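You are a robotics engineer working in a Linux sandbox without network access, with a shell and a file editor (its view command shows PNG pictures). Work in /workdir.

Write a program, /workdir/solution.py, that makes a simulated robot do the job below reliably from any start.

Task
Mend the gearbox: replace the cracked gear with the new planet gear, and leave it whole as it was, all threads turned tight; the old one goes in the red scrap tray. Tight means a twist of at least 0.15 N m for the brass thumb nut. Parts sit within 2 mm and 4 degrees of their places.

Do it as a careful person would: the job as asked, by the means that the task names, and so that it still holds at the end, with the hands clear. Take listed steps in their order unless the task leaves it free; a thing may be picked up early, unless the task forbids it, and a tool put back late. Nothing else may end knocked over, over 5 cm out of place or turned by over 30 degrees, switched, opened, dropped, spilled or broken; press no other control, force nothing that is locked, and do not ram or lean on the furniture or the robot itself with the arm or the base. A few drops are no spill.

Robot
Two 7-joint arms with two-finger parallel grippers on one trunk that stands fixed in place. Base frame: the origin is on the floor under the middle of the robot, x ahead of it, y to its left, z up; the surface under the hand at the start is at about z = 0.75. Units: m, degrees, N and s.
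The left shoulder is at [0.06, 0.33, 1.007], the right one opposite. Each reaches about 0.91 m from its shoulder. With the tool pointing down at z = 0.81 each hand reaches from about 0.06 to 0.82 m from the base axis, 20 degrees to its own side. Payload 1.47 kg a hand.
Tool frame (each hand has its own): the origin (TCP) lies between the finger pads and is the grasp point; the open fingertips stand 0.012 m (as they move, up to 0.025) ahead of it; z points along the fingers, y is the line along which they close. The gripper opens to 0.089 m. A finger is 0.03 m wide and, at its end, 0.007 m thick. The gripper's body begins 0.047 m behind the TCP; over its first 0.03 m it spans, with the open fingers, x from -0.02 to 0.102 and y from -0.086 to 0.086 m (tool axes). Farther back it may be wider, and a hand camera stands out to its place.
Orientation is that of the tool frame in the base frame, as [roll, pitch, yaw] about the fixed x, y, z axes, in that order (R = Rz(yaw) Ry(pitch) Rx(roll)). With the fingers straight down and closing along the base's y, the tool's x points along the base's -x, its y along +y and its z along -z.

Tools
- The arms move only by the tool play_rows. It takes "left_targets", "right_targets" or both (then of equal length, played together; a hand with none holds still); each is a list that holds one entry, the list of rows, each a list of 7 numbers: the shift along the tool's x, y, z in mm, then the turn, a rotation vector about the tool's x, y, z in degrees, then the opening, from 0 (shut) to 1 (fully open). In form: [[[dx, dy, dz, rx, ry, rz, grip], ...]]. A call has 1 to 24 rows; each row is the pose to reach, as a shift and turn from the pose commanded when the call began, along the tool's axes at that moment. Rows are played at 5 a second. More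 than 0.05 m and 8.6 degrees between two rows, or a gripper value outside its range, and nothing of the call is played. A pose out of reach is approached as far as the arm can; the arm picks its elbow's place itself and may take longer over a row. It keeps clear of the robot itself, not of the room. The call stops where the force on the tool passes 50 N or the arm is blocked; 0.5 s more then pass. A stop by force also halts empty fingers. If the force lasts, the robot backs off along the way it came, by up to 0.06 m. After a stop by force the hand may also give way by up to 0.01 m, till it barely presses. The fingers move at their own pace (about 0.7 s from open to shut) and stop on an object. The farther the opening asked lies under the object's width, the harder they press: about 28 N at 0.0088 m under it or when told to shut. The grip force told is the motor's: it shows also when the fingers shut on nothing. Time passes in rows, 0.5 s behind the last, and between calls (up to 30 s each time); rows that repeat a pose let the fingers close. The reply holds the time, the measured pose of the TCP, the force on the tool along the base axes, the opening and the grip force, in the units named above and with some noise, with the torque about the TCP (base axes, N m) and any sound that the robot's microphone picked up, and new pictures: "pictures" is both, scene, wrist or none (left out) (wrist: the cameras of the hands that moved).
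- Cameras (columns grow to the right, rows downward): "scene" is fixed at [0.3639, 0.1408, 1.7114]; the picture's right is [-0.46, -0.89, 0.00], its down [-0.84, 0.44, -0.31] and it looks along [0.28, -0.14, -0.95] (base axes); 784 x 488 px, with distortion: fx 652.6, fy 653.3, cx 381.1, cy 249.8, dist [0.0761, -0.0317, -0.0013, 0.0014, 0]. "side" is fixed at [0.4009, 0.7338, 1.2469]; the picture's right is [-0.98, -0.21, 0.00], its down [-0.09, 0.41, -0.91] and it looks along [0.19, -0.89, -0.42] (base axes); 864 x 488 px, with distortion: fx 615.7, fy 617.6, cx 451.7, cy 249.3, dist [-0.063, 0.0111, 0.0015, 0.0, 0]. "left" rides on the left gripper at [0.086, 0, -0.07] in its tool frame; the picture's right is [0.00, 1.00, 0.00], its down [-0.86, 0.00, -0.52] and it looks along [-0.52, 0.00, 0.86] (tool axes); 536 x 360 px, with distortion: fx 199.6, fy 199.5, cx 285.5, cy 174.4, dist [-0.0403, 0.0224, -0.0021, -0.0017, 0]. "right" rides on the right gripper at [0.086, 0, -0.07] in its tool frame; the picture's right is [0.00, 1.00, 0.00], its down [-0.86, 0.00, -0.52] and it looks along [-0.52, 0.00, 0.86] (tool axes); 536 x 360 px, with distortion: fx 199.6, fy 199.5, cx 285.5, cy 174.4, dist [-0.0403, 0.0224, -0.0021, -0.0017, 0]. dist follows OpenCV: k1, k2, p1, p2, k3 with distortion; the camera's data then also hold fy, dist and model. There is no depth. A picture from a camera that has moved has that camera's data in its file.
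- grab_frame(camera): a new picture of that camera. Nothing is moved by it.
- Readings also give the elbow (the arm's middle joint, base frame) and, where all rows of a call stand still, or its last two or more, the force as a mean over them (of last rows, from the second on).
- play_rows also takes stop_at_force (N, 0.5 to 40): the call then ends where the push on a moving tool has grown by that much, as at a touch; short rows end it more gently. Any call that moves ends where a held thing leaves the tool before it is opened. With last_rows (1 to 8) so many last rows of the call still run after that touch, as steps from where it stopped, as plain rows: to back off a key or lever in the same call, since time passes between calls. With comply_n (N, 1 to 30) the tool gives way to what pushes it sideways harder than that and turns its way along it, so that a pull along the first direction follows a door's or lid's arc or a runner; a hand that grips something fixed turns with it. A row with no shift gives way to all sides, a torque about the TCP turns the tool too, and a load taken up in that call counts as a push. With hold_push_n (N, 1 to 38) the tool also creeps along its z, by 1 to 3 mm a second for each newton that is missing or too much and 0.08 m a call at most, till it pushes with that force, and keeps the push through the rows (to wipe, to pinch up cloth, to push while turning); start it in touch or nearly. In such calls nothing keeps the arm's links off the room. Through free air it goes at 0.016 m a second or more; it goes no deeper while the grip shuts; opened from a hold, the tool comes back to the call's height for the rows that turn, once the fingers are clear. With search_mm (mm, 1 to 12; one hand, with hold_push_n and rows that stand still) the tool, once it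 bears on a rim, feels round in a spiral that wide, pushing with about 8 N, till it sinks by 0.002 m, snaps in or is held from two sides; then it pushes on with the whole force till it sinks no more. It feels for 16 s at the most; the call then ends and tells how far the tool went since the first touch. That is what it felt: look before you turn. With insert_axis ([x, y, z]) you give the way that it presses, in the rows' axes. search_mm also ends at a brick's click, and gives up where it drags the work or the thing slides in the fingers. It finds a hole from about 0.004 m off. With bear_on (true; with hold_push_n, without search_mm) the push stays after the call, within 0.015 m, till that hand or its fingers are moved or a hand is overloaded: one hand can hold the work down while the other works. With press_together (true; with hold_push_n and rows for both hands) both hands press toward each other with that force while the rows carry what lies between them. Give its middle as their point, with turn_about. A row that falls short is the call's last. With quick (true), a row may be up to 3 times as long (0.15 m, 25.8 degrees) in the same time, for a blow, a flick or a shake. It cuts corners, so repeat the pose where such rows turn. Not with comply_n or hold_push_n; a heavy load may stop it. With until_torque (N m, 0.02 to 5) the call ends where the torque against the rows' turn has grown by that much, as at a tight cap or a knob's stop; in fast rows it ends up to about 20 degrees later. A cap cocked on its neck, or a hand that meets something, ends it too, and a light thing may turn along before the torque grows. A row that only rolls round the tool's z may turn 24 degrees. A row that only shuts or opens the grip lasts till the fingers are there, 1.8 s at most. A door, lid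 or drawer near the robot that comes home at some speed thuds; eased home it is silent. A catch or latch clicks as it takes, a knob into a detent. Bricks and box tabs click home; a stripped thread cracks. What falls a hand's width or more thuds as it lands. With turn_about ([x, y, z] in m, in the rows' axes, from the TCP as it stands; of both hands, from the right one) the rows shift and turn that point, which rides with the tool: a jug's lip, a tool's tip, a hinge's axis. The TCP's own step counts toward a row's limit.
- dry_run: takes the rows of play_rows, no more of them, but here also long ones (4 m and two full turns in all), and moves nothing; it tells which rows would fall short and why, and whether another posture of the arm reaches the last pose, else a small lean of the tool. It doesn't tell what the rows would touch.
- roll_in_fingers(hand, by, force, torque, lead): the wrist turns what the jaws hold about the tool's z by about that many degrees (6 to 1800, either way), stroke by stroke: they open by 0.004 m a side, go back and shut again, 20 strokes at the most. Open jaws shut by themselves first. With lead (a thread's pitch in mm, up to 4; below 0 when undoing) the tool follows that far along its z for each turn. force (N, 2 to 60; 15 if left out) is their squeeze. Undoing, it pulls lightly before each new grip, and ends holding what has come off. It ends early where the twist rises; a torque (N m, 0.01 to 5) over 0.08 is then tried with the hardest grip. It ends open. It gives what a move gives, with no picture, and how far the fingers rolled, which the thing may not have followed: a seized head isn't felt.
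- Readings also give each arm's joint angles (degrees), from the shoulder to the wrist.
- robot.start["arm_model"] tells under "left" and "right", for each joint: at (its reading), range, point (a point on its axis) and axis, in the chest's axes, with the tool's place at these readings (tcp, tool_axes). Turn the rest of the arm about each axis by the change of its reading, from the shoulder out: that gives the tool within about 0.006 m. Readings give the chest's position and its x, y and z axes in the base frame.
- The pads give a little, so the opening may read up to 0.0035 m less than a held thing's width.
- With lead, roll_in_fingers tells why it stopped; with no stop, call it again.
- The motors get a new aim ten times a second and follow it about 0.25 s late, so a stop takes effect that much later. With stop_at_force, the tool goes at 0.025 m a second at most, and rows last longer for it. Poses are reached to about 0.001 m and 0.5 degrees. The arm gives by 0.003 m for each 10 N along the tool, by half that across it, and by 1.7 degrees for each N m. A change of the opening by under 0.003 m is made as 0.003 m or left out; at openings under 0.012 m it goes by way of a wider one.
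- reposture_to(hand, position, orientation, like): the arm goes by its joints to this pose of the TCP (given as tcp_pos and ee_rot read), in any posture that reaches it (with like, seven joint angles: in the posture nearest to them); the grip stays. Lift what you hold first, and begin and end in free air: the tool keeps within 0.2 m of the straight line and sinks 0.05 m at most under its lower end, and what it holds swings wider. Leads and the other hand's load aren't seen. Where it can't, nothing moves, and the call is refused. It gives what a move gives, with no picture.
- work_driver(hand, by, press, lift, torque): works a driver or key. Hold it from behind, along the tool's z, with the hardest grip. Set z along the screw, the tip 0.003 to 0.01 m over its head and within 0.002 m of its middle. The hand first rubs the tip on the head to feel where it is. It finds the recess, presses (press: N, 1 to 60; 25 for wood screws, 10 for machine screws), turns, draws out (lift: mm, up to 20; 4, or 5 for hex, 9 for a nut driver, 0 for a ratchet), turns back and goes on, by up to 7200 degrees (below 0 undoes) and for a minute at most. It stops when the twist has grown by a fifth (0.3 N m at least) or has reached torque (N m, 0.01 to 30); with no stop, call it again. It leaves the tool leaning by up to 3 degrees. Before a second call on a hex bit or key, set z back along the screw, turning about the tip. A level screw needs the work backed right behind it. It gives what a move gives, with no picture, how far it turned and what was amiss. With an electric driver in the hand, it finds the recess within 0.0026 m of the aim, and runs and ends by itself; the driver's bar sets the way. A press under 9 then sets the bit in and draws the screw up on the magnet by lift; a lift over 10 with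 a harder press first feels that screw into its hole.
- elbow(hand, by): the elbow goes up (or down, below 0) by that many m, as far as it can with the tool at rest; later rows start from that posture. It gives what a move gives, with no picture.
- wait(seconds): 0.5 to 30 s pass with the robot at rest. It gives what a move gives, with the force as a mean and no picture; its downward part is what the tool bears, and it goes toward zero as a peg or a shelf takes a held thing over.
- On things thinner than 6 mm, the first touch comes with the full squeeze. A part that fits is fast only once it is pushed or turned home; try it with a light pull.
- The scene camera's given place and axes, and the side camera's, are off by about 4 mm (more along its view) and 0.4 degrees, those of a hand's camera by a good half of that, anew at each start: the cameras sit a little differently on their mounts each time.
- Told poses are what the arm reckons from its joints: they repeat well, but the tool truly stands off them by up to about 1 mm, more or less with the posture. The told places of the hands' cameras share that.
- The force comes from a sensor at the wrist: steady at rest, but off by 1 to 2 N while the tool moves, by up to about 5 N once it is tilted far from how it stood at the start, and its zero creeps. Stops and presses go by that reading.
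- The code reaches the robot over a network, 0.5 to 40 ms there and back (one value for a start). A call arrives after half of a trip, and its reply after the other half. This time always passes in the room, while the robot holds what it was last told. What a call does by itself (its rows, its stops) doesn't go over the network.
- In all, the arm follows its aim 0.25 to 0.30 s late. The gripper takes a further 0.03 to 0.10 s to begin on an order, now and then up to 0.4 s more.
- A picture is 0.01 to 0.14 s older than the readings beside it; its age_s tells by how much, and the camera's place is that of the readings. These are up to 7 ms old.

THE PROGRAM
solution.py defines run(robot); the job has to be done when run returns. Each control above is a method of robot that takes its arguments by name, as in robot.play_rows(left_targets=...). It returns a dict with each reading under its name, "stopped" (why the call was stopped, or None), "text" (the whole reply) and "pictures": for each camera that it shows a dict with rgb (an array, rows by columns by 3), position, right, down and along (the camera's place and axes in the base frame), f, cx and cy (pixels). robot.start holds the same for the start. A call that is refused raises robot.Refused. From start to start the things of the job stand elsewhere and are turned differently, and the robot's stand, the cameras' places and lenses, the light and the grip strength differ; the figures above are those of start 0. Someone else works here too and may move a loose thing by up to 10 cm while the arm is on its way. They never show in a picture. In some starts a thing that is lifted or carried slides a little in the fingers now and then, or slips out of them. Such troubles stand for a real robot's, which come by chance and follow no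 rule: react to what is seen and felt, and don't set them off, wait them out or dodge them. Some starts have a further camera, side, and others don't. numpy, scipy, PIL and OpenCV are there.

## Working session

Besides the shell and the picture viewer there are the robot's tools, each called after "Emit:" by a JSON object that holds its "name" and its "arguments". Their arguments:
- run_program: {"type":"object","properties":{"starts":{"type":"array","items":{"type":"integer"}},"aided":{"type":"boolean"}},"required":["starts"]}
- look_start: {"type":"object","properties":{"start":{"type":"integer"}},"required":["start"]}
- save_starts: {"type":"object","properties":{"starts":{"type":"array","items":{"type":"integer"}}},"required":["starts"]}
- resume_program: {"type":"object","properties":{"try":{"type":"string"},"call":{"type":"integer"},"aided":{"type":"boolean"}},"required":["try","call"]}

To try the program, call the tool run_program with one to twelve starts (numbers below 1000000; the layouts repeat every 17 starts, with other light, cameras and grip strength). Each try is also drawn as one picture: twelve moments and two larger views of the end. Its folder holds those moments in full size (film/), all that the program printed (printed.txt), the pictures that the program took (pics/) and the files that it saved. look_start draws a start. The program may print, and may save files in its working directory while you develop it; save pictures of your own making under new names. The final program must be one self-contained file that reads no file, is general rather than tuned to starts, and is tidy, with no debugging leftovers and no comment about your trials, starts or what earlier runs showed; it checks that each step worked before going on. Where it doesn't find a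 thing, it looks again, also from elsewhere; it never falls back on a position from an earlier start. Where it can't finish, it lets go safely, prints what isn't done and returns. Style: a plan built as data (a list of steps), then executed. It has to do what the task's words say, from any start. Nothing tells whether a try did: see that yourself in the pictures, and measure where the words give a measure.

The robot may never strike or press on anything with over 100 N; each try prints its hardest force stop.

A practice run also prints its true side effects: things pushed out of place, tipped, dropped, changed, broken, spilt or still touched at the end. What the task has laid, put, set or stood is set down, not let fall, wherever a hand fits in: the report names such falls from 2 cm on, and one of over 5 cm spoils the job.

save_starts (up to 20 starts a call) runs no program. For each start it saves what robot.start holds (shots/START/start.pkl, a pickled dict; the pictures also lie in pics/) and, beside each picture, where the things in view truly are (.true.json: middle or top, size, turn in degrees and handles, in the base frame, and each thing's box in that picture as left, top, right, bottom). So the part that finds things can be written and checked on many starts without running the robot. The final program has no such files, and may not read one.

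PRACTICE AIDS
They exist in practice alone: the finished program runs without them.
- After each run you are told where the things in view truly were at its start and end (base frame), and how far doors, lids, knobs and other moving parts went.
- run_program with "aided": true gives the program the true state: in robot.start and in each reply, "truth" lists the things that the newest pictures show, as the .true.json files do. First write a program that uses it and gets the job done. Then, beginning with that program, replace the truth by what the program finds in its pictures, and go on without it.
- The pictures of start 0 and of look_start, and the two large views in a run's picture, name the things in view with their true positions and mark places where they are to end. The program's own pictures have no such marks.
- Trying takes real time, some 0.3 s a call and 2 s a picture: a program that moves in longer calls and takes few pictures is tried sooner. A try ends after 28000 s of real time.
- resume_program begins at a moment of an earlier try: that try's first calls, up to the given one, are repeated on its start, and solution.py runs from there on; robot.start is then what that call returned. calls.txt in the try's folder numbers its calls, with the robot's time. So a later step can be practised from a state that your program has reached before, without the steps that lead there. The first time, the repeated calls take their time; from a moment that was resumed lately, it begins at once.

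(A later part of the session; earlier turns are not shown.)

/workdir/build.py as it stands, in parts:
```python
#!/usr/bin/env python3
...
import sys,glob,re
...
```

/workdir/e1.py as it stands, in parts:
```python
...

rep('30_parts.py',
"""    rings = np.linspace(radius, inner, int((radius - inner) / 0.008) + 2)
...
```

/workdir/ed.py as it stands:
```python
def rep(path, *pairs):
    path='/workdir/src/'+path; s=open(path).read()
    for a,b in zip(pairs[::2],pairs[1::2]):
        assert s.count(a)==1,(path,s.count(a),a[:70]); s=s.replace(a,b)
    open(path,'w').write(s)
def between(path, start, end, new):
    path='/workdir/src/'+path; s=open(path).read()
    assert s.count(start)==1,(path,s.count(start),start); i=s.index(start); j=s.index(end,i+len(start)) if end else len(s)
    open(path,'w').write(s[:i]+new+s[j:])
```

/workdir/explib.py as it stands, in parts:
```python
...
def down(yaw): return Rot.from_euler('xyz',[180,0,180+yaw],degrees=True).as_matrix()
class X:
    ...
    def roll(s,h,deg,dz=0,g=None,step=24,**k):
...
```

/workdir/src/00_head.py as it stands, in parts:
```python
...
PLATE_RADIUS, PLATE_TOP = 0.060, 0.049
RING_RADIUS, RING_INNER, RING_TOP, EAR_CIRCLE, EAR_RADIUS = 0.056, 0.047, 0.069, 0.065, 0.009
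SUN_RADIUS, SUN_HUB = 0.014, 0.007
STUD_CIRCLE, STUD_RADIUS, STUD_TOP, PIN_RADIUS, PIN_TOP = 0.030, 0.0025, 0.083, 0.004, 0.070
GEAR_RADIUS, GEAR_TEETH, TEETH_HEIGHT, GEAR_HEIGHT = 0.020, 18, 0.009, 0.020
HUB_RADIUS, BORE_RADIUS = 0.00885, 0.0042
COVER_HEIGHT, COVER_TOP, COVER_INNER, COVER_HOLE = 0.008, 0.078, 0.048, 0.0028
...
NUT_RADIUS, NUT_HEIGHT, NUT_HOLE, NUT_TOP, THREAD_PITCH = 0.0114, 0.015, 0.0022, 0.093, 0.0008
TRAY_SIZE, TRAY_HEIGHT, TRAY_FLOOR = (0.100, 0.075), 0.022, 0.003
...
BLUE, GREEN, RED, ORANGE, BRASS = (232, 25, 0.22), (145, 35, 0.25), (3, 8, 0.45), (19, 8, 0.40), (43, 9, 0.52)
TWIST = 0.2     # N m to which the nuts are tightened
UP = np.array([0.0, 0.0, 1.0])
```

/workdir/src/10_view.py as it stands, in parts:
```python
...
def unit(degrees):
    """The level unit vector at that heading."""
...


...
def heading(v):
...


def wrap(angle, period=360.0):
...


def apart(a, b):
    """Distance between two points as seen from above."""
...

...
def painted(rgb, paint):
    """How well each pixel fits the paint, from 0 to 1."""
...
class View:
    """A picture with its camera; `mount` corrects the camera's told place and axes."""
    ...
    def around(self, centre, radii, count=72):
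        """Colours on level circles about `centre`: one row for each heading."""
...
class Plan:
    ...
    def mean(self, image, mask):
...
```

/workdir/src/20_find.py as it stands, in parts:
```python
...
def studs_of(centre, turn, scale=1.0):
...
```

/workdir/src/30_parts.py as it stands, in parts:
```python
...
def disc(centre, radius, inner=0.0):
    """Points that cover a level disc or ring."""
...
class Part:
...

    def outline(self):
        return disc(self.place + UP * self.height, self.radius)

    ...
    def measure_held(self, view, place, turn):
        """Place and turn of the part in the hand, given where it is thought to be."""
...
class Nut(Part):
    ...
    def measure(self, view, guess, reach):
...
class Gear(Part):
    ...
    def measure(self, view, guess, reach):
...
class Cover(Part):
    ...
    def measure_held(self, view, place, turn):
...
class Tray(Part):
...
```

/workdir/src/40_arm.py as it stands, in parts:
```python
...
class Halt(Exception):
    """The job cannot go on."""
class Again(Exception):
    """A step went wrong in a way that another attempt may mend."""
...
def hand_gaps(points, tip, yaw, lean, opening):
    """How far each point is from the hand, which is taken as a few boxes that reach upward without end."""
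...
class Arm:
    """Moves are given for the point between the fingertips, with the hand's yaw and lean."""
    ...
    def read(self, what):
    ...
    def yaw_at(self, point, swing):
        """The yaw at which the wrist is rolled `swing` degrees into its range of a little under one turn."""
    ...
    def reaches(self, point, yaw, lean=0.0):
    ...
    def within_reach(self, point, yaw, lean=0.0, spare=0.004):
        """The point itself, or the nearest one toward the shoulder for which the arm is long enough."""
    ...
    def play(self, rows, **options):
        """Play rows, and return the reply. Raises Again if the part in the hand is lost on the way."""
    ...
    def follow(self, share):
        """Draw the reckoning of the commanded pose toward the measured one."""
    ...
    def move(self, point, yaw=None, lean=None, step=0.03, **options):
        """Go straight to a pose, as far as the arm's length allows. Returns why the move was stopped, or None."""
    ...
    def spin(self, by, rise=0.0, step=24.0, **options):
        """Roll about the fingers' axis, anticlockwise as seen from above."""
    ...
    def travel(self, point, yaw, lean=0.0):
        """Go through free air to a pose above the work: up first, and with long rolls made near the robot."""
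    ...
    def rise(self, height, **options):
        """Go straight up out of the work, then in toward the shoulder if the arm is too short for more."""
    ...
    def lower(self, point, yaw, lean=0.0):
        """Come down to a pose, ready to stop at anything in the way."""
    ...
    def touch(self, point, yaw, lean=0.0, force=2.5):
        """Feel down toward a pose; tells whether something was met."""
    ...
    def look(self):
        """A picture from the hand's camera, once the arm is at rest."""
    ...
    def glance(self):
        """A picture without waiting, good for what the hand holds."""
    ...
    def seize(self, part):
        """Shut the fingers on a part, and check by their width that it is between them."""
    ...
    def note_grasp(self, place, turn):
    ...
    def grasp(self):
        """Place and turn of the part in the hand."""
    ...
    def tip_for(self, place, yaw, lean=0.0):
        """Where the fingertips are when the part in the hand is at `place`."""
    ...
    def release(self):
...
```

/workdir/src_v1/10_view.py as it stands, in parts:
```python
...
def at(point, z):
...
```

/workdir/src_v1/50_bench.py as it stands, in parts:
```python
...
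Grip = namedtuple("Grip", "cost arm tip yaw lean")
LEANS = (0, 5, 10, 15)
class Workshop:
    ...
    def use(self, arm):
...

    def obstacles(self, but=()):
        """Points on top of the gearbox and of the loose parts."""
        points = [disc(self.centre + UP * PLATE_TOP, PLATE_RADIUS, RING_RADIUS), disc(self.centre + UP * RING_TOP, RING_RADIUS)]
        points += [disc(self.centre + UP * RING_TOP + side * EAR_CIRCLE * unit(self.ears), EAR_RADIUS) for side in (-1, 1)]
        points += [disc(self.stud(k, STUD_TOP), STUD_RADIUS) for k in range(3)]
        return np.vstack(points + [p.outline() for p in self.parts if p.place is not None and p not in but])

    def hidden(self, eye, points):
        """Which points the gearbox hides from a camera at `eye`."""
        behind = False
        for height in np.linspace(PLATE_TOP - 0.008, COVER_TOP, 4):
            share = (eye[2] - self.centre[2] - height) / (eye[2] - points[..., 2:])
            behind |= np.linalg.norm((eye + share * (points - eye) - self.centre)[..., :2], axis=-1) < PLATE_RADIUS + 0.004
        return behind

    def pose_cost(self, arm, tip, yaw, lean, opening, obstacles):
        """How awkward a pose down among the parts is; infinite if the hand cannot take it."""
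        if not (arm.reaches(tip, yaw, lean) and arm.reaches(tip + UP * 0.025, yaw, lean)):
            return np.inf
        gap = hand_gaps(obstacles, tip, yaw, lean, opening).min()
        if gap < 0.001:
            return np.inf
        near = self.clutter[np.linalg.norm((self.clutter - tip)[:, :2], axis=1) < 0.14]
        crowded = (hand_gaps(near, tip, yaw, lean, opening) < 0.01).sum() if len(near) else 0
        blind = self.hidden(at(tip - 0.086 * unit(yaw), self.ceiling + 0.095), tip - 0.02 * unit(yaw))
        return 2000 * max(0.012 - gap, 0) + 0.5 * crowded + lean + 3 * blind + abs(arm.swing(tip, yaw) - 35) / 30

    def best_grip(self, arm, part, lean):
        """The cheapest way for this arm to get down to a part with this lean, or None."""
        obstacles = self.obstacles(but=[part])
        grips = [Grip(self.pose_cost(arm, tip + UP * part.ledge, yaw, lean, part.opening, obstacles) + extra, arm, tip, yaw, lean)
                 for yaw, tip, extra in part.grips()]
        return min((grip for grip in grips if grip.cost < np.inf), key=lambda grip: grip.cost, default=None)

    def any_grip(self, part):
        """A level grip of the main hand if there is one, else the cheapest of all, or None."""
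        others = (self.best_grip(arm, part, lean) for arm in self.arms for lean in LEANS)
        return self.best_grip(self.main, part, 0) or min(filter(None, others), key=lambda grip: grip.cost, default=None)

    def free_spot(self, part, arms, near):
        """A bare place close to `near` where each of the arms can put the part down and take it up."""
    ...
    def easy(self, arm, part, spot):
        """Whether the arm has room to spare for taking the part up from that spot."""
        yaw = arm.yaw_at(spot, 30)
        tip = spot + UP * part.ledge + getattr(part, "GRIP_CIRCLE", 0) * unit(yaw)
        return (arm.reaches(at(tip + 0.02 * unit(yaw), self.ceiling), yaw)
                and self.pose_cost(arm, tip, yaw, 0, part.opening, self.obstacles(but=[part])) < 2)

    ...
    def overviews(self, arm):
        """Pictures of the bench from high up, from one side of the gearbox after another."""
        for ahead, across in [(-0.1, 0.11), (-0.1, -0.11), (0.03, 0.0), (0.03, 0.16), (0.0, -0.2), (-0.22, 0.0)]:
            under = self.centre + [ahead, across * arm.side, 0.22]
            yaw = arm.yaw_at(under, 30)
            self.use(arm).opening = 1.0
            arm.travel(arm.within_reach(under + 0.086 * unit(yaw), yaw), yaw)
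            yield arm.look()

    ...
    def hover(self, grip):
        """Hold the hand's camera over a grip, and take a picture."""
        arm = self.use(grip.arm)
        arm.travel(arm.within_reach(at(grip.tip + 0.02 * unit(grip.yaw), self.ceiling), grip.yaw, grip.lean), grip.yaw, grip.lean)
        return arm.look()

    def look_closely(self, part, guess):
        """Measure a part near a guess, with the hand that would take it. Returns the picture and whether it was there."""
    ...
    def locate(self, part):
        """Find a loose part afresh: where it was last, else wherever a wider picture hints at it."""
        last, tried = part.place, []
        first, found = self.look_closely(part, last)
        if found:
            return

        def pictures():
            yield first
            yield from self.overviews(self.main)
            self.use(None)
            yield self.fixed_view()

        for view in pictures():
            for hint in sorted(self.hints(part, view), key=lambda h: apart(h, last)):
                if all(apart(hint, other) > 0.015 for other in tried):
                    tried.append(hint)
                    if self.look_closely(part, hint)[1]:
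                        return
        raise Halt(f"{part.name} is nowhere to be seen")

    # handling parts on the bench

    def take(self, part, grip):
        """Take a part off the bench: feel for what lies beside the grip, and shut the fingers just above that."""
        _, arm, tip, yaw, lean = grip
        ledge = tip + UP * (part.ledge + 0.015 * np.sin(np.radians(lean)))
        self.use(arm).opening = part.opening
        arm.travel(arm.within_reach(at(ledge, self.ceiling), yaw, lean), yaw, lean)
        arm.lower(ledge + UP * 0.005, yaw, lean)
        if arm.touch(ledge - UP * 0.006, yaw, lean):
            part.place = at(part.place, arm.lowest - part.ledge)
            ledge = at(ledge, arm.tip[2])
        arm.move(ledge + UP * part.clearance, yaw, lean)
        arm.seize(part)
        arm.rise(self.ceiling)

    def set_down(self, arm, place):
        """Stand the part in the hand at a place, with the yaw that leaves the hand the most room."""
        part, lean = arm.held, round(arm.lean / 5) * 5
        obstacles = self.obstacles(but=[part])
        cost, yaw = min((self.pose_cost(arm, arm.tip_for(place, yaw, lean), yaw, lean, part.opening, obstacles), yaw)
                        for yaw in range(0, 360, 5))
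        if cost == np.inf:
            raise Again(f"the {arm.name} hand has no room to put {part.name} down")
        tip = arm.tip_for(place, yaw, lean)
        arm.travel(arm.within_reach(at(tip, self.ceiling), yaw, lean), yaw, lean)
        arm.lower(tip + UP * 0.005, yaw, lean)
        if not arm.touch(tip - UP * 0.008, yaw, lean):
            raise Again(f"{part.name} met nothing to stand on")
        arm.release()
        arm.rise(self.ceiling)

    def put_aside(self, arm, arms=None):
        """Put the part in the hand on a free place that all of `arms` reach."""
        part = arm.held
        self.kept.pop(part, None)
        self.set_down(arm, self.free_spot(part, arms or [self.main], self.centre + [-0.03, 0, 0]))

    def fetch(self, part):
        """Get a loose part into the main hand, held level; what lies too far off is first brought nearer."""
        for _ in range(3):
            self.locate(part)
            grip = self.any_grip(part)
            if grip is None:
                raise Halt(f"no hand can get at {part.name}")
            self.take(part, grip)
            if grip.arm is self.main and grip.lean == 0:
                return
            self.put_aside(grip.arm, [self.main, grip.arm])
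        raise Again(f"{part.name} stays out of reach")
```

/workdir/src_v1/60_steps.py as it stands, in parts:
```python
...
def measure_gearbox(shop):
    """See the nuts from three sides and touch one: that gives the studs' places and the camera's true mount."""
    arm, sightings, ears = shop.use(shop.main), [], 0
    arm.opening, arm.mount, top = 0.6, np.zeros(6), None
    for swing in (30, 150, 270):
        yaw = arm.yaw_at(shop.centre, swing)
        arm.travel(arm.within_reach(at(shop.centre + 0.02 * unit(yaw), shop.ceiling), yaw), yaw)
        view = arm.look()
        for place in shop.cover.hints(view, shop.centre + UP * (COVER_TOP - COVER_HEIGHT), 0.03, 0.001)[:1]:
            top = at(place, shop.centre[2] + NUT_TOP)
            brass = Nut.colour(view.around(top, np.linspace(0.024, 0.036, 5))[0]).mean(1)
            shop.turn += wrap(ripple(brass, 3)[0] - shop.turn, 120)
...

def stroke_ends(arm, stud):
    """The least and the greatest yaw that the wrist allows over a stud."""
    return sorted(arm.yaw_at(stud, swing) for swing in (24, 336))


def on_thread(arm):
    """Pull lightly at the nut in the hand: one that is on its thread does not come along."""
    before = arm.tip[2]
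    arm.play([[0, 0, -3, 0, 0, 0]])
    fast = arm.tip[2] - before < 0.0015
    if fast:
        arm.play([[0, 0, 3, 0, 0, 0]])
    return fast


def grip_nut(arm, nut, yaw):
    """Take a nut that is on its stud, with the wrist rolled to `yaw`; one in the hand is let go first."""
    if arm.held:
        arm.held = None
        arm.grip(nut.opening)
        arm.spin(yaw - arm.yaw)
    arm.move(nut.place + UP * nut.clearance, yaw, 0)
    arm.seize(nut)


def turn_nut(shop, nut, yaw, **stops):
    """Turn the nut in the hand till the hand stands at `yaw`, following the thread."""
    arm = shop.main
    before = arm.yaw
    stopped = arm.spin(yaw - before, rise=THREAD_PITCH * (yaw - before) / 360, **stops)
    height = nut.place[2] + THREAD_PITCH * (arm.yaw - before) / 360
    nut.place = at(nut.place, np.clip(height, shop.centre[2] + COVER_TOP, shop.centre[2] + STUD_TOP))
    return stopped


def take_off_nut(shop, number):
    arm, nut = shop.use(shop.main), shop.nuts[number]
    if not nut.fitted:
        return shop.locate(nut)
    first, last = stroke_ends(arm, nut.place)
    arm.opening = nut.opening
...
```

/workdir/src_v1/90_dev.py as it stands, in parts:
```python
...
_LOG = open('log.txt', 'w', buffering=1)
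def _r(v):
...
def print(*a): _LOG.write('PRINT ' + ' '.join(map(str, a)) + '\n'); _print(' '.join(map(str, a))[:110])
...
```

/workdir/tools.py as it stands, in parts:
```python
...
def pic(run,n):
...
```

```bash
cd /workdir && cat > e2.py <<'E'
from ed import *
between('50_bench.py',"    def obstacles(self","    def hidden(self",'''    def obstacles(self, but=None):
        """Points on top of the gearbox and of all parts but one."""
        plate, teeth, hubs = (self.centre + UP * z for z in (PLATE_TOP, PLATE_TOP + TEETH_HEIGHT, RING_TOP))
        points = [disc(plate, PLATE_RADIUS), disc(hubs, RING_RADIUS, RING_INNER), disc(teeth, SUN_RADIUS), disc(hubs, SUN_HUB)]
        points += [disc(hubs + side * EAR_CIRCLE * unit(self.ears), EAR_RADIUS) for side in (-1, 1)]
        for k in range(3):
            points += [disc(self.stud(k, STUD_TOP), STUD_RADIUS), disc(self.stud(k, PIN_TOP), PIN_RADIUS)]
            if k != self.gap:
                points += [disc(studs_of(teeth, self.turn)[k], GEAR_RADIUS), disc(self.stud(k, RING_TOP), HUB_RADIUS)]
        return np.vstack(points + [p.outline() for p in self.parts if p.place is not None and p is not but])

''')
between('50_bench.py',"    def pose_cost(self","    def any_grip(self",'''    def pose_cost(self, arm, tip, yaw, lean, opening, obstacles):
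        """How awkward a pose down among the parts is; infinite if the hand cannot take it."""
        if not (arm.reaches(tip, yaw, lean) and arm.reaches(tip + UP * 0.025, yaw, lean)):
            return np.inf
        gap = hand_gaps(obstacles, tip, yaw, lean, opening).min()
        if gap < 0.001:
            return np.inf
        near = self.clutter[np.linalg.norm((self.clutter - tip)[:, :2], axis=1) < 0.14]
        crowded = (hand_gaps(near, tip, yaw, lean, opening) < 0.01).sum() if len(near) else 0
        return 2000 * max(0.012 - gap, 0) + 0.5 * crowded

    def best_grip(self, arm, part, lean):
        """The cheapest way for this arm to get down to a part with this lean, or None."""
        obstacles, grips = self.obstacles(but=part), []
        for yaw, tip, cost in part.grips():
            cost += lean + self.pose_cost(arm, tip + UP * part.ledge, yaw, lean, part.opening, obstacles)
            cost += abs(arm.swing(tip, yaw) - (arm.swing(arm.tip, arm.yaw) if arm.held else part.swing)) / 50
            cost += 4 * self.hidden(at(tip - 0.066 * unit(yaw), self.ceiling + 0.095), tip - 0.02 * unit(yaw))
            grips.append(Grip(cost, arm, tip, yaw, lean))
        return min((grip for grip in grips if grip.cost < np.inf), key=lambda grip: grip.cost, default=None)

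''')
rep('50_bench.py','getattr(part, "GRIP_CIRCLE", 0)','part.grip_circle',"self.obstacles(but=[part])) < 2)","self.obstacles(but=part)) < 1)",
'''        arm.travel(arm.within_reach(under + 0.086 * unit(yaw), yaw), yaw)''','''        arm.travel(under + 0.086 * unit(yaw), yaw)''',
'''        arm.travel(arm.within_reach(at(grip.tip + 0.02 * unit(grip.yaw), self.ceiling), grip.yaw, grip.lean), grip.yaw, grip.lean)
''','''        arm.travel(at(grip.tip + 0.02 * unit(grip.yaw), self.ceiling), grip.yaw, grip.lean)
''')
between('50_bench.py',"    # handling parts on the bench","    def fetch(self",'''    # handling parts on the bench

    def passing_height(self, arm):
        """Height of the fingertips at which the part in the hand just clears the gearbox."""
        hanging = 2 * arm.held.radius if arm.held.astray else max(arm.tip[2] - arm.grasp()[0][2], 0.004)
        return self.obstacles(but=arm.held)[:, 2].max() + 0.005 + hanging

    def take(self, part, grip):
        """Take a part off the bench: feel for what lies beside the grip, and shut the fingers just above that."""
        _, arm, tip, yaw, lean = grip
        ledge = tip + UP * (part.ledge + 0.015 * np.sin(np.radians(lean)))
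        self.use(arm).opening = part.opening
        arm.travel(at(ledge, self.ceiling), yaw, lean)
        arm.lower(ledge + UP * 0.005, yaw, lean)
        if arm.touch(ledge - UP * 0.006, yaw, lean):
            part.place = at(part.place, arm.lowest - part.ledge)
            ledge = at(ledge, arm.tip[2])
        arm.move(ledge + UP * part.clearance, yaw, lean)
        arm.seize(part)

    def set_down(self, arm, place):
        """Stand the part in the hand at a place, with a yaw that leaves the hand room and needs little roll."""
        part, lean = arm.held, round(arm.lean / 5) * 5
        obstacles, swing = self.obstacles(but=part), arm.swing(arm.tip, arm.yaw)
        costs = {yaw: self.pose_cost(arm, arm.tip_for(place, yaw, lean), yaw, lean, part.opening, obstacles)
                 for yaw in range(0, 360, 5)}
        yaw = min(costs, key=lambda yaw: costs[yaw] + abs(arm.swing(place, yaw) - swing) / 30)
        if costs[yaw] == np.inf:
            raise Again(f"the {arm.name} hand has no room to put {part.name} down")
        tip = arm.tip_for(place, yaw, lean)
        arm.travel(at(tip, self.passing_height(arm)), yaw, lean)
        if costs[yaw] < 8:
            arm.move(tip + UP * 0.03, yaw, lean)
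        arm.lower(tip + UP * 0.004, yaw, lean)
        if not arm.touch(tip - UP * 0.008, yaw, lean):
            raise Again(f"{part.name} met nothing to stand on")
        arm.release()
        arm.rise(self.ceiling)

    def put_aside(self, arm, arms=None):
        """Put the part in the hand on a free place nearby that all of `arms` reach."""
        part = arm.held
        near = self.kept.pop(part, None)
        if near is None:
            near = self.centre + 0.08 * unit(heading(arm.tip - self.centre)) + [-0.05, 0, 0]
        self.set_down(arm, self.free_spot(part, arms or [self.main], near))

''')
import re
s=open('src/60_steps.py').read()
s=s.replace("arm.travel(arm.within_reach(at(shop.centre + 0.02 * unit(yaw), shop.ceiling), yaw), yaw)","arm.travel(at(shop.centre + 0.02 * unit(yaw), shop.ceiling), yaw)")
open('src/60_steps.py','w').write(s)
between('60_steps.py',"def stroke_ends(",None,'''def stroke_ends(arm, stud):
    """The least and the greatest yaw that the wrist allows over a stud."""
    return sorted(arm.yaw_at(stud, swing) for swing in (24, 336))


def on_thread(arm):
    """Pull lightly at the nut in the hand: one that is on its thread does not come along."""
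    before = arm.tip[2]
    arm.play([[0, 0, -3, 0, 0, 0]])
    arm.held.fitted = arm.tip[2] - before < 0.0015
    if arm.held.fitted:
        arm.play([[0, 0, 3, 0, 0, 0]])
    return arm.held.fitted


def grip_nut(shop, nut, yaw):
    """Take a nut that is on its stud, with the wrist rolled to `yaw`; if it is in the hand, it is let go first."""
    arm, tip = shop.use(shop.main), nut.place + UP * nut.clearance
    if arm.held:
        arm.held = None
        arm.grip(nut.opening)
        arm.spin(yaw - arm.yaw)
        arm.move(tip, yaw, 0)
    else:
        arm.opening = nut.opening
        arm.travel(at(tip, shop.ceiling), yaw)
        arm.lower(tip, yaw)
    arm.seize(nut)


def turn_nut(shop, nut, yaw, **stops):
    """Turn the nut in the hand till the hand stands at `yaw`, following the thread."""
    arm = shop.main
    before = arm.yaw
    stopped = arm.spin(yaw - before, rise=THREAD_PITCH * (yaw - before) / 360, **stops)
    height = nut.place[2] + THREAD_PITCH * (arm.yaw - before) / 360
    nut.place = at(nut.place, np.clip(height, shop.centre[2] + COVER_TOP, shop.centre[2] + STUD_TOP))
    return stopped


def take_off_nut(shop, number):
    arm, nut = shop.main, shop.nuts[number]
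    first, last = stroke_ends(arm, shop.stud(number, STUD_TOP))
    for _ in range(12):
        if not nut.fitted:
            return
        grip_nut(shop, nut, first)
        turn_nut(shop, nut, last)
        if not on_thread(arm):
            shop.put_aside(arm)
    raise Halt(f"{nut.name} does not come off")


def lift_out(shop, part, tip, yaw):
    """Take a part that sits on the pins, and draw it straight up."""
    arm = shop.use(shop.main)
    arm.opening = 0.28
    arm.travel(at(tip, shop.ceiling), yaw)
    arm.lower(tip, yaw)
    arm.seize(part)
    part.fitted = False
    if arm.move(at(tip, shop.passing_height(arm)), yaw, 0, step=0.005, stop_at_force=12):
        part.astray = True
        arm.release()
        raise Again(f"{part.name} sticks")


def handy_yaw(arm, point, yaws):
    """Of several yaws, the one that needs the least roll from the wrist's rest."""
    return min((yaw for yaw in yaws if 12 <= arm.swing(point, yaw) <= 348), key=lambda yaw: arm.swing(point, yaw))


def take_off_cover(shop):
    arm, cover = shop.main, shop.cover
    if cover.fitted:
        yaw = handy_yaw(arm, shop.centre, shop.turn + np.array([0, 120, 240]))
        lift_out(shop, cover, cover.place + cover.grip_circle * unit(yaw) + UP * 0.0015, yaw)
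        shop.put_aside(arm)


def look_into_gearbox(shop):
    """A picture from straight above the gearbox."""
    arm = shop.use(shop.main)
    yaw = arm.yaw_at(shop.centre, 30)
    arm.opening = 0.6
    arm.travel(at(shop.centre + 0.06 * unit(yaw), shop.ceiling), yaw)
    return arm.look()


def find_cracked_gear(shop):
    """The cracked gear is the one planet that has not the colour of the new one; the others show how the teeth mesh."""
    view, old, new = look_into_gearbox(shop), shop.old_gear, shop.new_gear
    seats = [shop.stud(k, PLATE_TOP) for k in range(3)]
    orange = [painted(view.around(seat + UP * TEETH_HEIGHT, [0.012, 0.014])[0], ORANGE).mean() for seat in seats]
    gap, *sound = np.argsort(orange)
    if not orange[gap] < 0.25 < orange[sound[0]]:
        raise Again("it is not clear which gear is the cracked one")
    shop.gap, old.place, old.fitted = int(gap), seats[gap], True
    one, other = (new.teeth(view, seats[k]) - shop.turn - 120 * k for k in sound)
    new.mesh = one + wrap(other - one, new.PITCH) / 2


def gear_yaw(shop, gear):
    """The yaw with which a gear goes on or off its pin; the gear learns how it must sit in the fingers for that."""
    arm, seat, outward = shop.main, shop.stud(shop.gap, PLATE_TOP), shop.turn + 120 * shop.gap
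    yaw = handy_yaw(arm, seat, [outward, outward + 180])
    gear.set_back, gear.swing = abs(gear.set_back) * (1 if yaw == outward else -1), arm.swing(seat, yaw)
    return yaw


def in_tray(shop):
    """Look whether the cracked gear lies in the tray."""
    return shop.tray.holds(shop.locate(shop.tray), shop.old_gear)


def scrap_cracked_gear(shop):
    arm, gear, tray = shop.main, shop.old_gear, shop.tray
    if in_tray(shop):
        return
    if gear.fitted:
        yaw = gear_yaw(shop, gear)
        lift_out(shop, gear, gear.place - gear.set_back * unit(yaw) + UP * (TEETH_HEIGHT + 0.002), yaw)
        if shop.best_grip(arm, tray, 0) is None:
            shop.put_aside(arm, shop.arms)
    if not arm.held:
        gear.swing = 35.0
        shop.locate(gear)
        grips = (shop.best_grip(arm, gear, lean) for lean in LEANS for arm in shop.arms if shop.best_grip(arm, tray, lean))
        grip = next(filter(None, grips), None)
        if grip is None:
            shop.fetch(gear)
            shop.put_aside(shop.main, shop.arms)
            raise Again("no hand reached both the cracked gear and the tray")
        shop.take(gear, grip)
        arm = grip.arm
    _, _, tip, yaw, lean = shop.best_grip(arm, tray, round(arm.lean / 5) * 5)
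    arm.travel(at(tip, shop.passing_height(arm)), yaw, lean)
    found = tray.measure(arm.glance(), tray.place, 0.02)
    if found is None:
        raise Again("the tray is not where it was")
    tray.place, tray.turn = found
    shop.set_down(arm, tray.place + UP * TRAY_FLOOR)
    if not in_tray(shop):
        raise Again("the cracked gear is not to be seen in the tray")


def present(shop, place, yaw):
    """Bring the part in the main hand over a place, just above the studs, and see how it lies in the fingers."""
    arm, part = shop.main, shop.main.held
    arm.travel(at(arm.tip_for(place, yaw), shop.passing_height(arm)), yaw)
    found = part.measure_held(arm.glance(), *arm.grasp())
    if found is None:
        part.astray = True
        raise Again(f"{part.name} does not lie right in the fingers")
    arm.note_grasp(*found)


def feel_for_hole(arm, radius):
    arm.play([np.zeros(6)] * 4, hold_push_n=4, search_mm=radius)


def fit_new_gear(shop):
    arm, gear, seat = shop.main, shop.new_gear, shop.stud(shop.gap, PLATE_TOP)
    if gear.fitted:
        return
    yaw = gear_yaw(shop, gear)
    shop.fetch(gear)
    present(shop, seat, yaw)
    yaw += wrap(gear.mesh - arm.lag, gear.PITCH)
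    aim = arm.tip_for(seat, yaw)
    arm.move(at(aim, arm.tip[2]), yaw, 0)
    arm.lower(aim + UP * (PIN_TOP - PLATE_TOP + 0.004), yaw)
    arm.touch(aim - UP * 0.003, yaw)
    if arm.tip[2] - aim[2] > TEETH_HEIGHT + 0.004:
        feel_for_hole(arm, 2)
        arm.touch(at(arm.tip, aim[2] - 0.003), yaw)
    for nudge in (3, -3, 6, -6, 9, -9):
        if arm.tip[2] - aim[2] > 0.002:
            arm.move(arm.tip + UP * 0.002)
            arm.move(arm.tip_for(at(seat, arm.grasp()[0][2]), yaw + nudge), yaw + nudge, 0)
            arm.touch(at(arm.tip, aim[2] - 0.003), yaw + nudge)
    if arm.tip[2] - aim[2] > 0.002:
        raise Again("the new gear does not go down on its pin")
    arm.release()
    gear.place, gear.fitted = seat, arm.touch(arm.tip - UP * 0.006, arm.yaw) and arm.lowest < seat[2] + TEETH_HEIGHT + 0.002
    gear.astray = not gear.fitted
    arm.rise(shop.ceiling)
    if gear.astray:
        raise Again("the new gear does not sit on the plate")


def fit_cover(shop):
    arm, cover, seat = shop.main, shop.cover, shop.centre + UP * PIN_TOP
    if cover.fitted:
        return
    yaw = handy_yaw(arm, seat, shop.turn + np.array([0, 120, 240]))
    cover.swing = arm.swing(seat, yaw)
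    shop.fetch(cover)
    present(shop, seat, yaw)
    yaw += wrap(shop.turn - yaw - arm.lag, 120)
    aim = arm.tip_for(seat, yaw)
    arm.move(at(aim, arm.tip[2] - 0.002), yaw, 0)
    arm.touch(aim - UP * 0.003, yaw)
    if arm.tip[2] - aim[2] > 0.002:
        feel_for_hole(arm, 3)
        arm.touch(at(arm.tip, aim[2] - 0.003), yaw)
    if arm.tip[2] - aim[2] > 0.002:
        raise Again("the cover does not go down on the studs")
    arm.release()
    arm.rise(shop.centre[2] + STUD_TOP + 0.015)
    top = shop.centre + UP * COVER_TOP
    arm.opening = 0.0
    arm.move(at(top, arm.tip[2]), yaw, 0)
    cover.fitted = arm.touch(top - UP * 0.005, yaw, force=4) and arm.lowest < top[2] + 0.002
    cover.place, cover.turn, cover.astray = seat, shop.turn, not cover.fitted
    arm.rise(shop.ceiling)
    if cover.astray:
        raise Again("the cover does not sit on the pins")


def start_nut(shop, nut, stud):
    """Set the nut in the hand on its stud and turn it till it has caught the thread."""
    arm = shop.main
    last, first = stroke_ends(arm, stud)
    for searching in (False, True, True):
        present(shop, stud, first)
        aim = arm.tip_for(stud, first)
        arm.move(aim + UP * 0.003, first, 0)
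        if arm.touch(aim - UP * 0.005, first, force=2):
            if searching:
                feel_for_hole(arm, 3)
            arm.play([[0, 0, 1, 0, 0, 0]])
            nut.place = stud
            turn_nut(shop, nut, last, until_torque=0.1)
            if on_thread(arm):
                return
    raise Again(f"{nut.name} did not catch its thread")


def twist_home(arm):
    """Tighten in small steps. Returns the greatest twist felt, which stays small if the nut is not yet down."""
    most = 0.0
    for count in range(16):
        arm.spin(-4, step=2)
        twist = arm.read("torque")[2]
        if twist > TWIST or (most > 0.17 and twist < most - 0.02) or (count > 9 and most < 0.05):
            return max(most, twist)
        most = max(most, twist)
    return most


def screw_on_nut(shop, number):
    arm, nut, stud = shop.main, shop.nuts[number], shop.stud(number, STUD_TOP)
    last, first = stroke_ends(arm, stud)
    if not nut.fitted:
        nut.swing = arm.swing(stud, first)
        shop.fetch(nut)
        start_nut(shop, nut, stud)
    for _ in range(12):
        grip_nut(shop, nut, first)
        if turn_nut(shop, nut, last, until_torque=0.1):
            if arm.yaw - last < 70:
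                grip_nut(shop, nut, first)
            if twist_home(arm) > 0.165:
                break
    else:
        raise Halt(f"{nut.name} does not get tight")
    if nut.place[2] > shop.centre[2] + COVER_TOP + 0.0015:
        take_off_nut(shop, number)
        raise Again(f"{nut.name} jammed before it was down")
    arm.held = None
    arm.grip(nut.opening)
    arm.rise(shop.ceiling)


def stand_back(shop):
    shop.use(None)
''')
rep('50_bench.py','''        """Find a loose part afresh: where it was last, else wherever a wider picture hints at it."""''',
'''        """Find a loose part afresh: where it was last, else wherever a wider picture hints at it. Returns a close picture."""''',
'''        if found:
            return

''','''        if found:
            return first

''','''                    if self.look_closely(part, hint)[1]:
                        return
''','''                    close, found = self.look_closely(part, hint)
                    if found:
                        return close
''')
rep('30_parts.py','''    def outline(self):
        long, short''','''    def holds(self, view, part):
        """Whether the tray's floor shows a patch that is not red, as large as that part."""
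        plan = view.plan(self.place + UP * 0.01, self.radius, 0.001)
        x, y = (abs((plan.points - self.place) @ unit(self.turn + a)) for a in (0, 90))
        inside = (x < TRAY_SIZE[0] / 2 - 0.004) & (y < TRAY_SIZE[1] / 2 - 0.004) & plan.seen
        pale = (plan.rgb.min(-1) > 0.6 * plan.rgb.max(-1)) & (plan.rgb.min(-1) > 1.5 * np.median(plan.rgb.min(-1)[inside]))
        return (pale & inside).sum() * plan.step ** 2 > 0.3 * np.pi * part.radius ** 2

    def outline(self):
        long, short''')
E
python3 e2.py && python3 - <<'E'
from dev import *
import re,glob
# tray.holds on the pictures of run 012 taken at the tray
for r in sorted(glob.glob('runs/012_start*')):
    L=open(r+'/log.txt').read(); r=r[5:]
    for m in re.finditer(r'measure\((scrap tray|cracked gear),pic(\d+)',L):
        P,l=pic(r,m.group(2)); v=View(P); T=[t for t in l['truth'] if 'scrap' in t['name'] and 'centre' in t]
        if not T: continue
        t=Tray('t'); f=t.measure(v,at(T[0]['centre'],.752),.02)
        if f: t.place,t.turn=f; print(r,m.group(0),t.holds(v,Gear('g')),[ (np.round(x['centre'],3)) for x in l['truth'] if x['name']=='cracked gear'],T[0]['centre'])
        else: print(r,m.group(0),None)
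E
```

```text
012_start0 measure(scrap tray,pic223 False [array([0.496, 0.201, 0.762])] [0.693, -0.154, 0.763]
012_start0 measure(scrap tray,pic237 False [array([ 0.712, -0.165,  0.865])] [0.693, -0.154, 0.763]
012_start0 measure(cracked gear,pic243 True [array([ 0.691, -0.157,  0.766])] [0.693, -0.154, 0.763]
012_start1 measure(scrap tray,pic229 False [array([ 0.486, -0.17 ,  0.762])] [0.699, -0.052, 0.763]
012_start1 measure(cracked gear,pic234 None
012_start1 measure(scrap tray,pic244 False [array([ 0.712, -0.059,  0.864])] [0.699, -0.052, 0.763]
012_start1 measure(cracked gear,pic250 True [array([ 0.696, -0.052,  0.766])] [0.699, -0.052, 0.763]
012_start7 measure(scrap tray,pic223 False [array([ 0.475, -0.11 ,  0.76 ])] [0.62, -0.134, 0.763]
012_start7 measure(cracked gear,pic227 None
012_start7 measure(scrap tray,pic237 False [array([ 0.636, -0.144,  0.865])] [0.62, -0.134, 0.763]
012_start7 measure(cracked gear,pic245 True [array([ 0.614, -0.137,  0.766])] [0.62, -0.134, 0.763]
```

```bash
cd /workdir && python3 - <<'E'
from ed import *
rep('60_steps.py',"    if in_tray(shop):\n        return\n","    if in_tray(shop) and not gear.fitted:\n        return\n")
E
cat > inject.py <<'E'
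# ---- dev only: lets go of a carried part on purpose, to practise the recovery
_rng = np.random.default_rng(0)
_DROP = {'at': None}
_play = Arm.play
def _play_inject(self, rows, **options):
    if self.held and not self.held.fitted and _DROP['at'] is not None and np.any(np.array(rows) != 0) and 'hold_push_n' not in options:
        cost = len(rows) * (2 if 'stop_at_force' in options and np.linalg.norm(rows[0][:3]) > 6 else 1) + 2
        if _DROP['at'] < cost:
            k = min(int(_DROP['at'] * (len(rows) + 2) / cost), len(rows)); _DROP['at'] = None
            rows = (list(rows) + [rows[-1]] * 3)[:min(k + 2, 24)]; g = (self.span + 0.005) / self.STROKE
            r = self.robot.play_rows(**{f"{self.name}_targets": [[[*map(float, row), 0.0 if i < k else g] for i, row in enumerate(rows)]]})
            _LOG.write(f'INJECTED drop of {self.held.name} at {_r(self.tip)} row {k}\n')
            self.readings.update(r); self.follow(1.0); self.opening = 0.0
            return _play(self, [[0, 0, -25, 0, 0, 0]] if self.tip[2] < .86 else [np.zeros(6)]) and _play(self, [np.zeros(6)])
        _DROP['at'] -= cost
    return _play(self, rows, **options)
Arm.play = _play_inject
E
cat inject.py > x_data.py; cat >> x_data.py <<'E'
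def _truth_of(shop, part, view):
    T = shop.main.readings['truth']
    key = {'Nut': 'brass', 'Cover': 'gearbox cover'}.get(type(part).__name__) or ('cracked' if part.cracked else 'planet')
    known = [p.place for p in shop.parts if p is not part and type(p) is type(part) and p.place is not None and key == 'brass']
    if key == 'planet': known = [shop.stud(k, 0) for k in range(3) if k != shop.gap]
    T = [t for t in T if t['name'].startswith(key) and 'centre' in t and all(apart(t['centre'], k) > 0.006 for k in known)]
    return T[0] if T else None
def _survey(shop, part):
    arm = shop.main; arm.opening = 1.0
    arm.rise(shop.ceiling); look_into_gearbox(shop); t = _truth_of(shop, part, None)
    if t is None:
        for v in shop.overviews(arm):
            t = _truth_of(shop, part, None)
            if t: break
    if t is None: return _LOG.write(f'LOST {part.name}\n')
    c, ns = np.array(t['centre']), []; arm.opening = 1.0
    swings = (30, 120, 210, 300) if arm.swing(arm.tip, arm.yaw) < 180 else (300, 210, 120, 30)
    for swing in swings:
        yaw = arm.yaw_at(c, swing); arm.travel(at(c - 0.015 * unit(yaw), shop.ceiling + 0.01), yaw); ns.append(arm.look().picture['_n'])
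    part.place, part.astray, part.info = c - UP * part.height / 2, False, t
    _LOG.write(f"SURVEY {part.name} | {ns} | {t['centre']} | {t['yaw']} | {t['tilt']} | {shop.cover.fitted}\n")
def _dropping(shop, part, lo, hi, f, *a):
    _DROP['at'] = _rng.uniform(lo, hi)
    try: f(*a)
    except Again as e: _LOG.write(f'{e}\n')
    _DROP['at'] = None
    if shop.main.held: shop.put_aside(shop.main)
    else: _survey(shop, part)
def dev_take_off_nut(shop, k):
    global _rng
    _rng = np.random.default_rng(int(abs(shop.centre[0]) * 1e8) + k)
    _dropping(shop, shop.nuts[k], 0, 8, take_off_nut, shop, k)
def dev_scrap_cracked_gear(shop):
    for n in shop.nuts:
        if apart(n.place, shop.centre) < 0.06: _survey(shop, n)
    g = shop.old_gear; yaw = gear_yaw(shop, g)
    lift_out(shop, g, g.place - g.set_back * unit(yaw) + UP * (TEETH_HEIGHT + 0.002), yaw)
    _dropping(shop, g, 0, 4, shop.put_aside, shop.main)
def dev_fit_new_gear(shop):
    g = shop.new_gear; yaw = gear_yaw(shop, g); shop.fetch(g); arm = shop.main
    seat = shop.stud(shop.gap, PLATE_TOP); p = seat + _rng.uniform(0, .07) * unit(heading(arm.tip - seat))
    arm.travel(at(p, shop.passing_height(arm)), yaw)
    _dropping(shop, g, 0, 1, arm.move, at(seat, arm.tip[2]))
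def dev_fit_cover(shop):
    g = shop.cover; shop.fetch(g); arm = shop.main
    seat = shop.centre; p = seat + _rng.uniform(0, .11) * unit(heading(g.place - seat)); yaw = arm.yaw
    arm.travel(at(arm.tip_for(p, yaw), shop.passing_height(arm)), yaw)
    _dropping(shop, g, 0, 1, arm.move, at(arm.tip_for(seat, yaw), arm.tip[2]))
E
./build.py dev last=12 extra=x_data.py
```

```text
1439 lines
```

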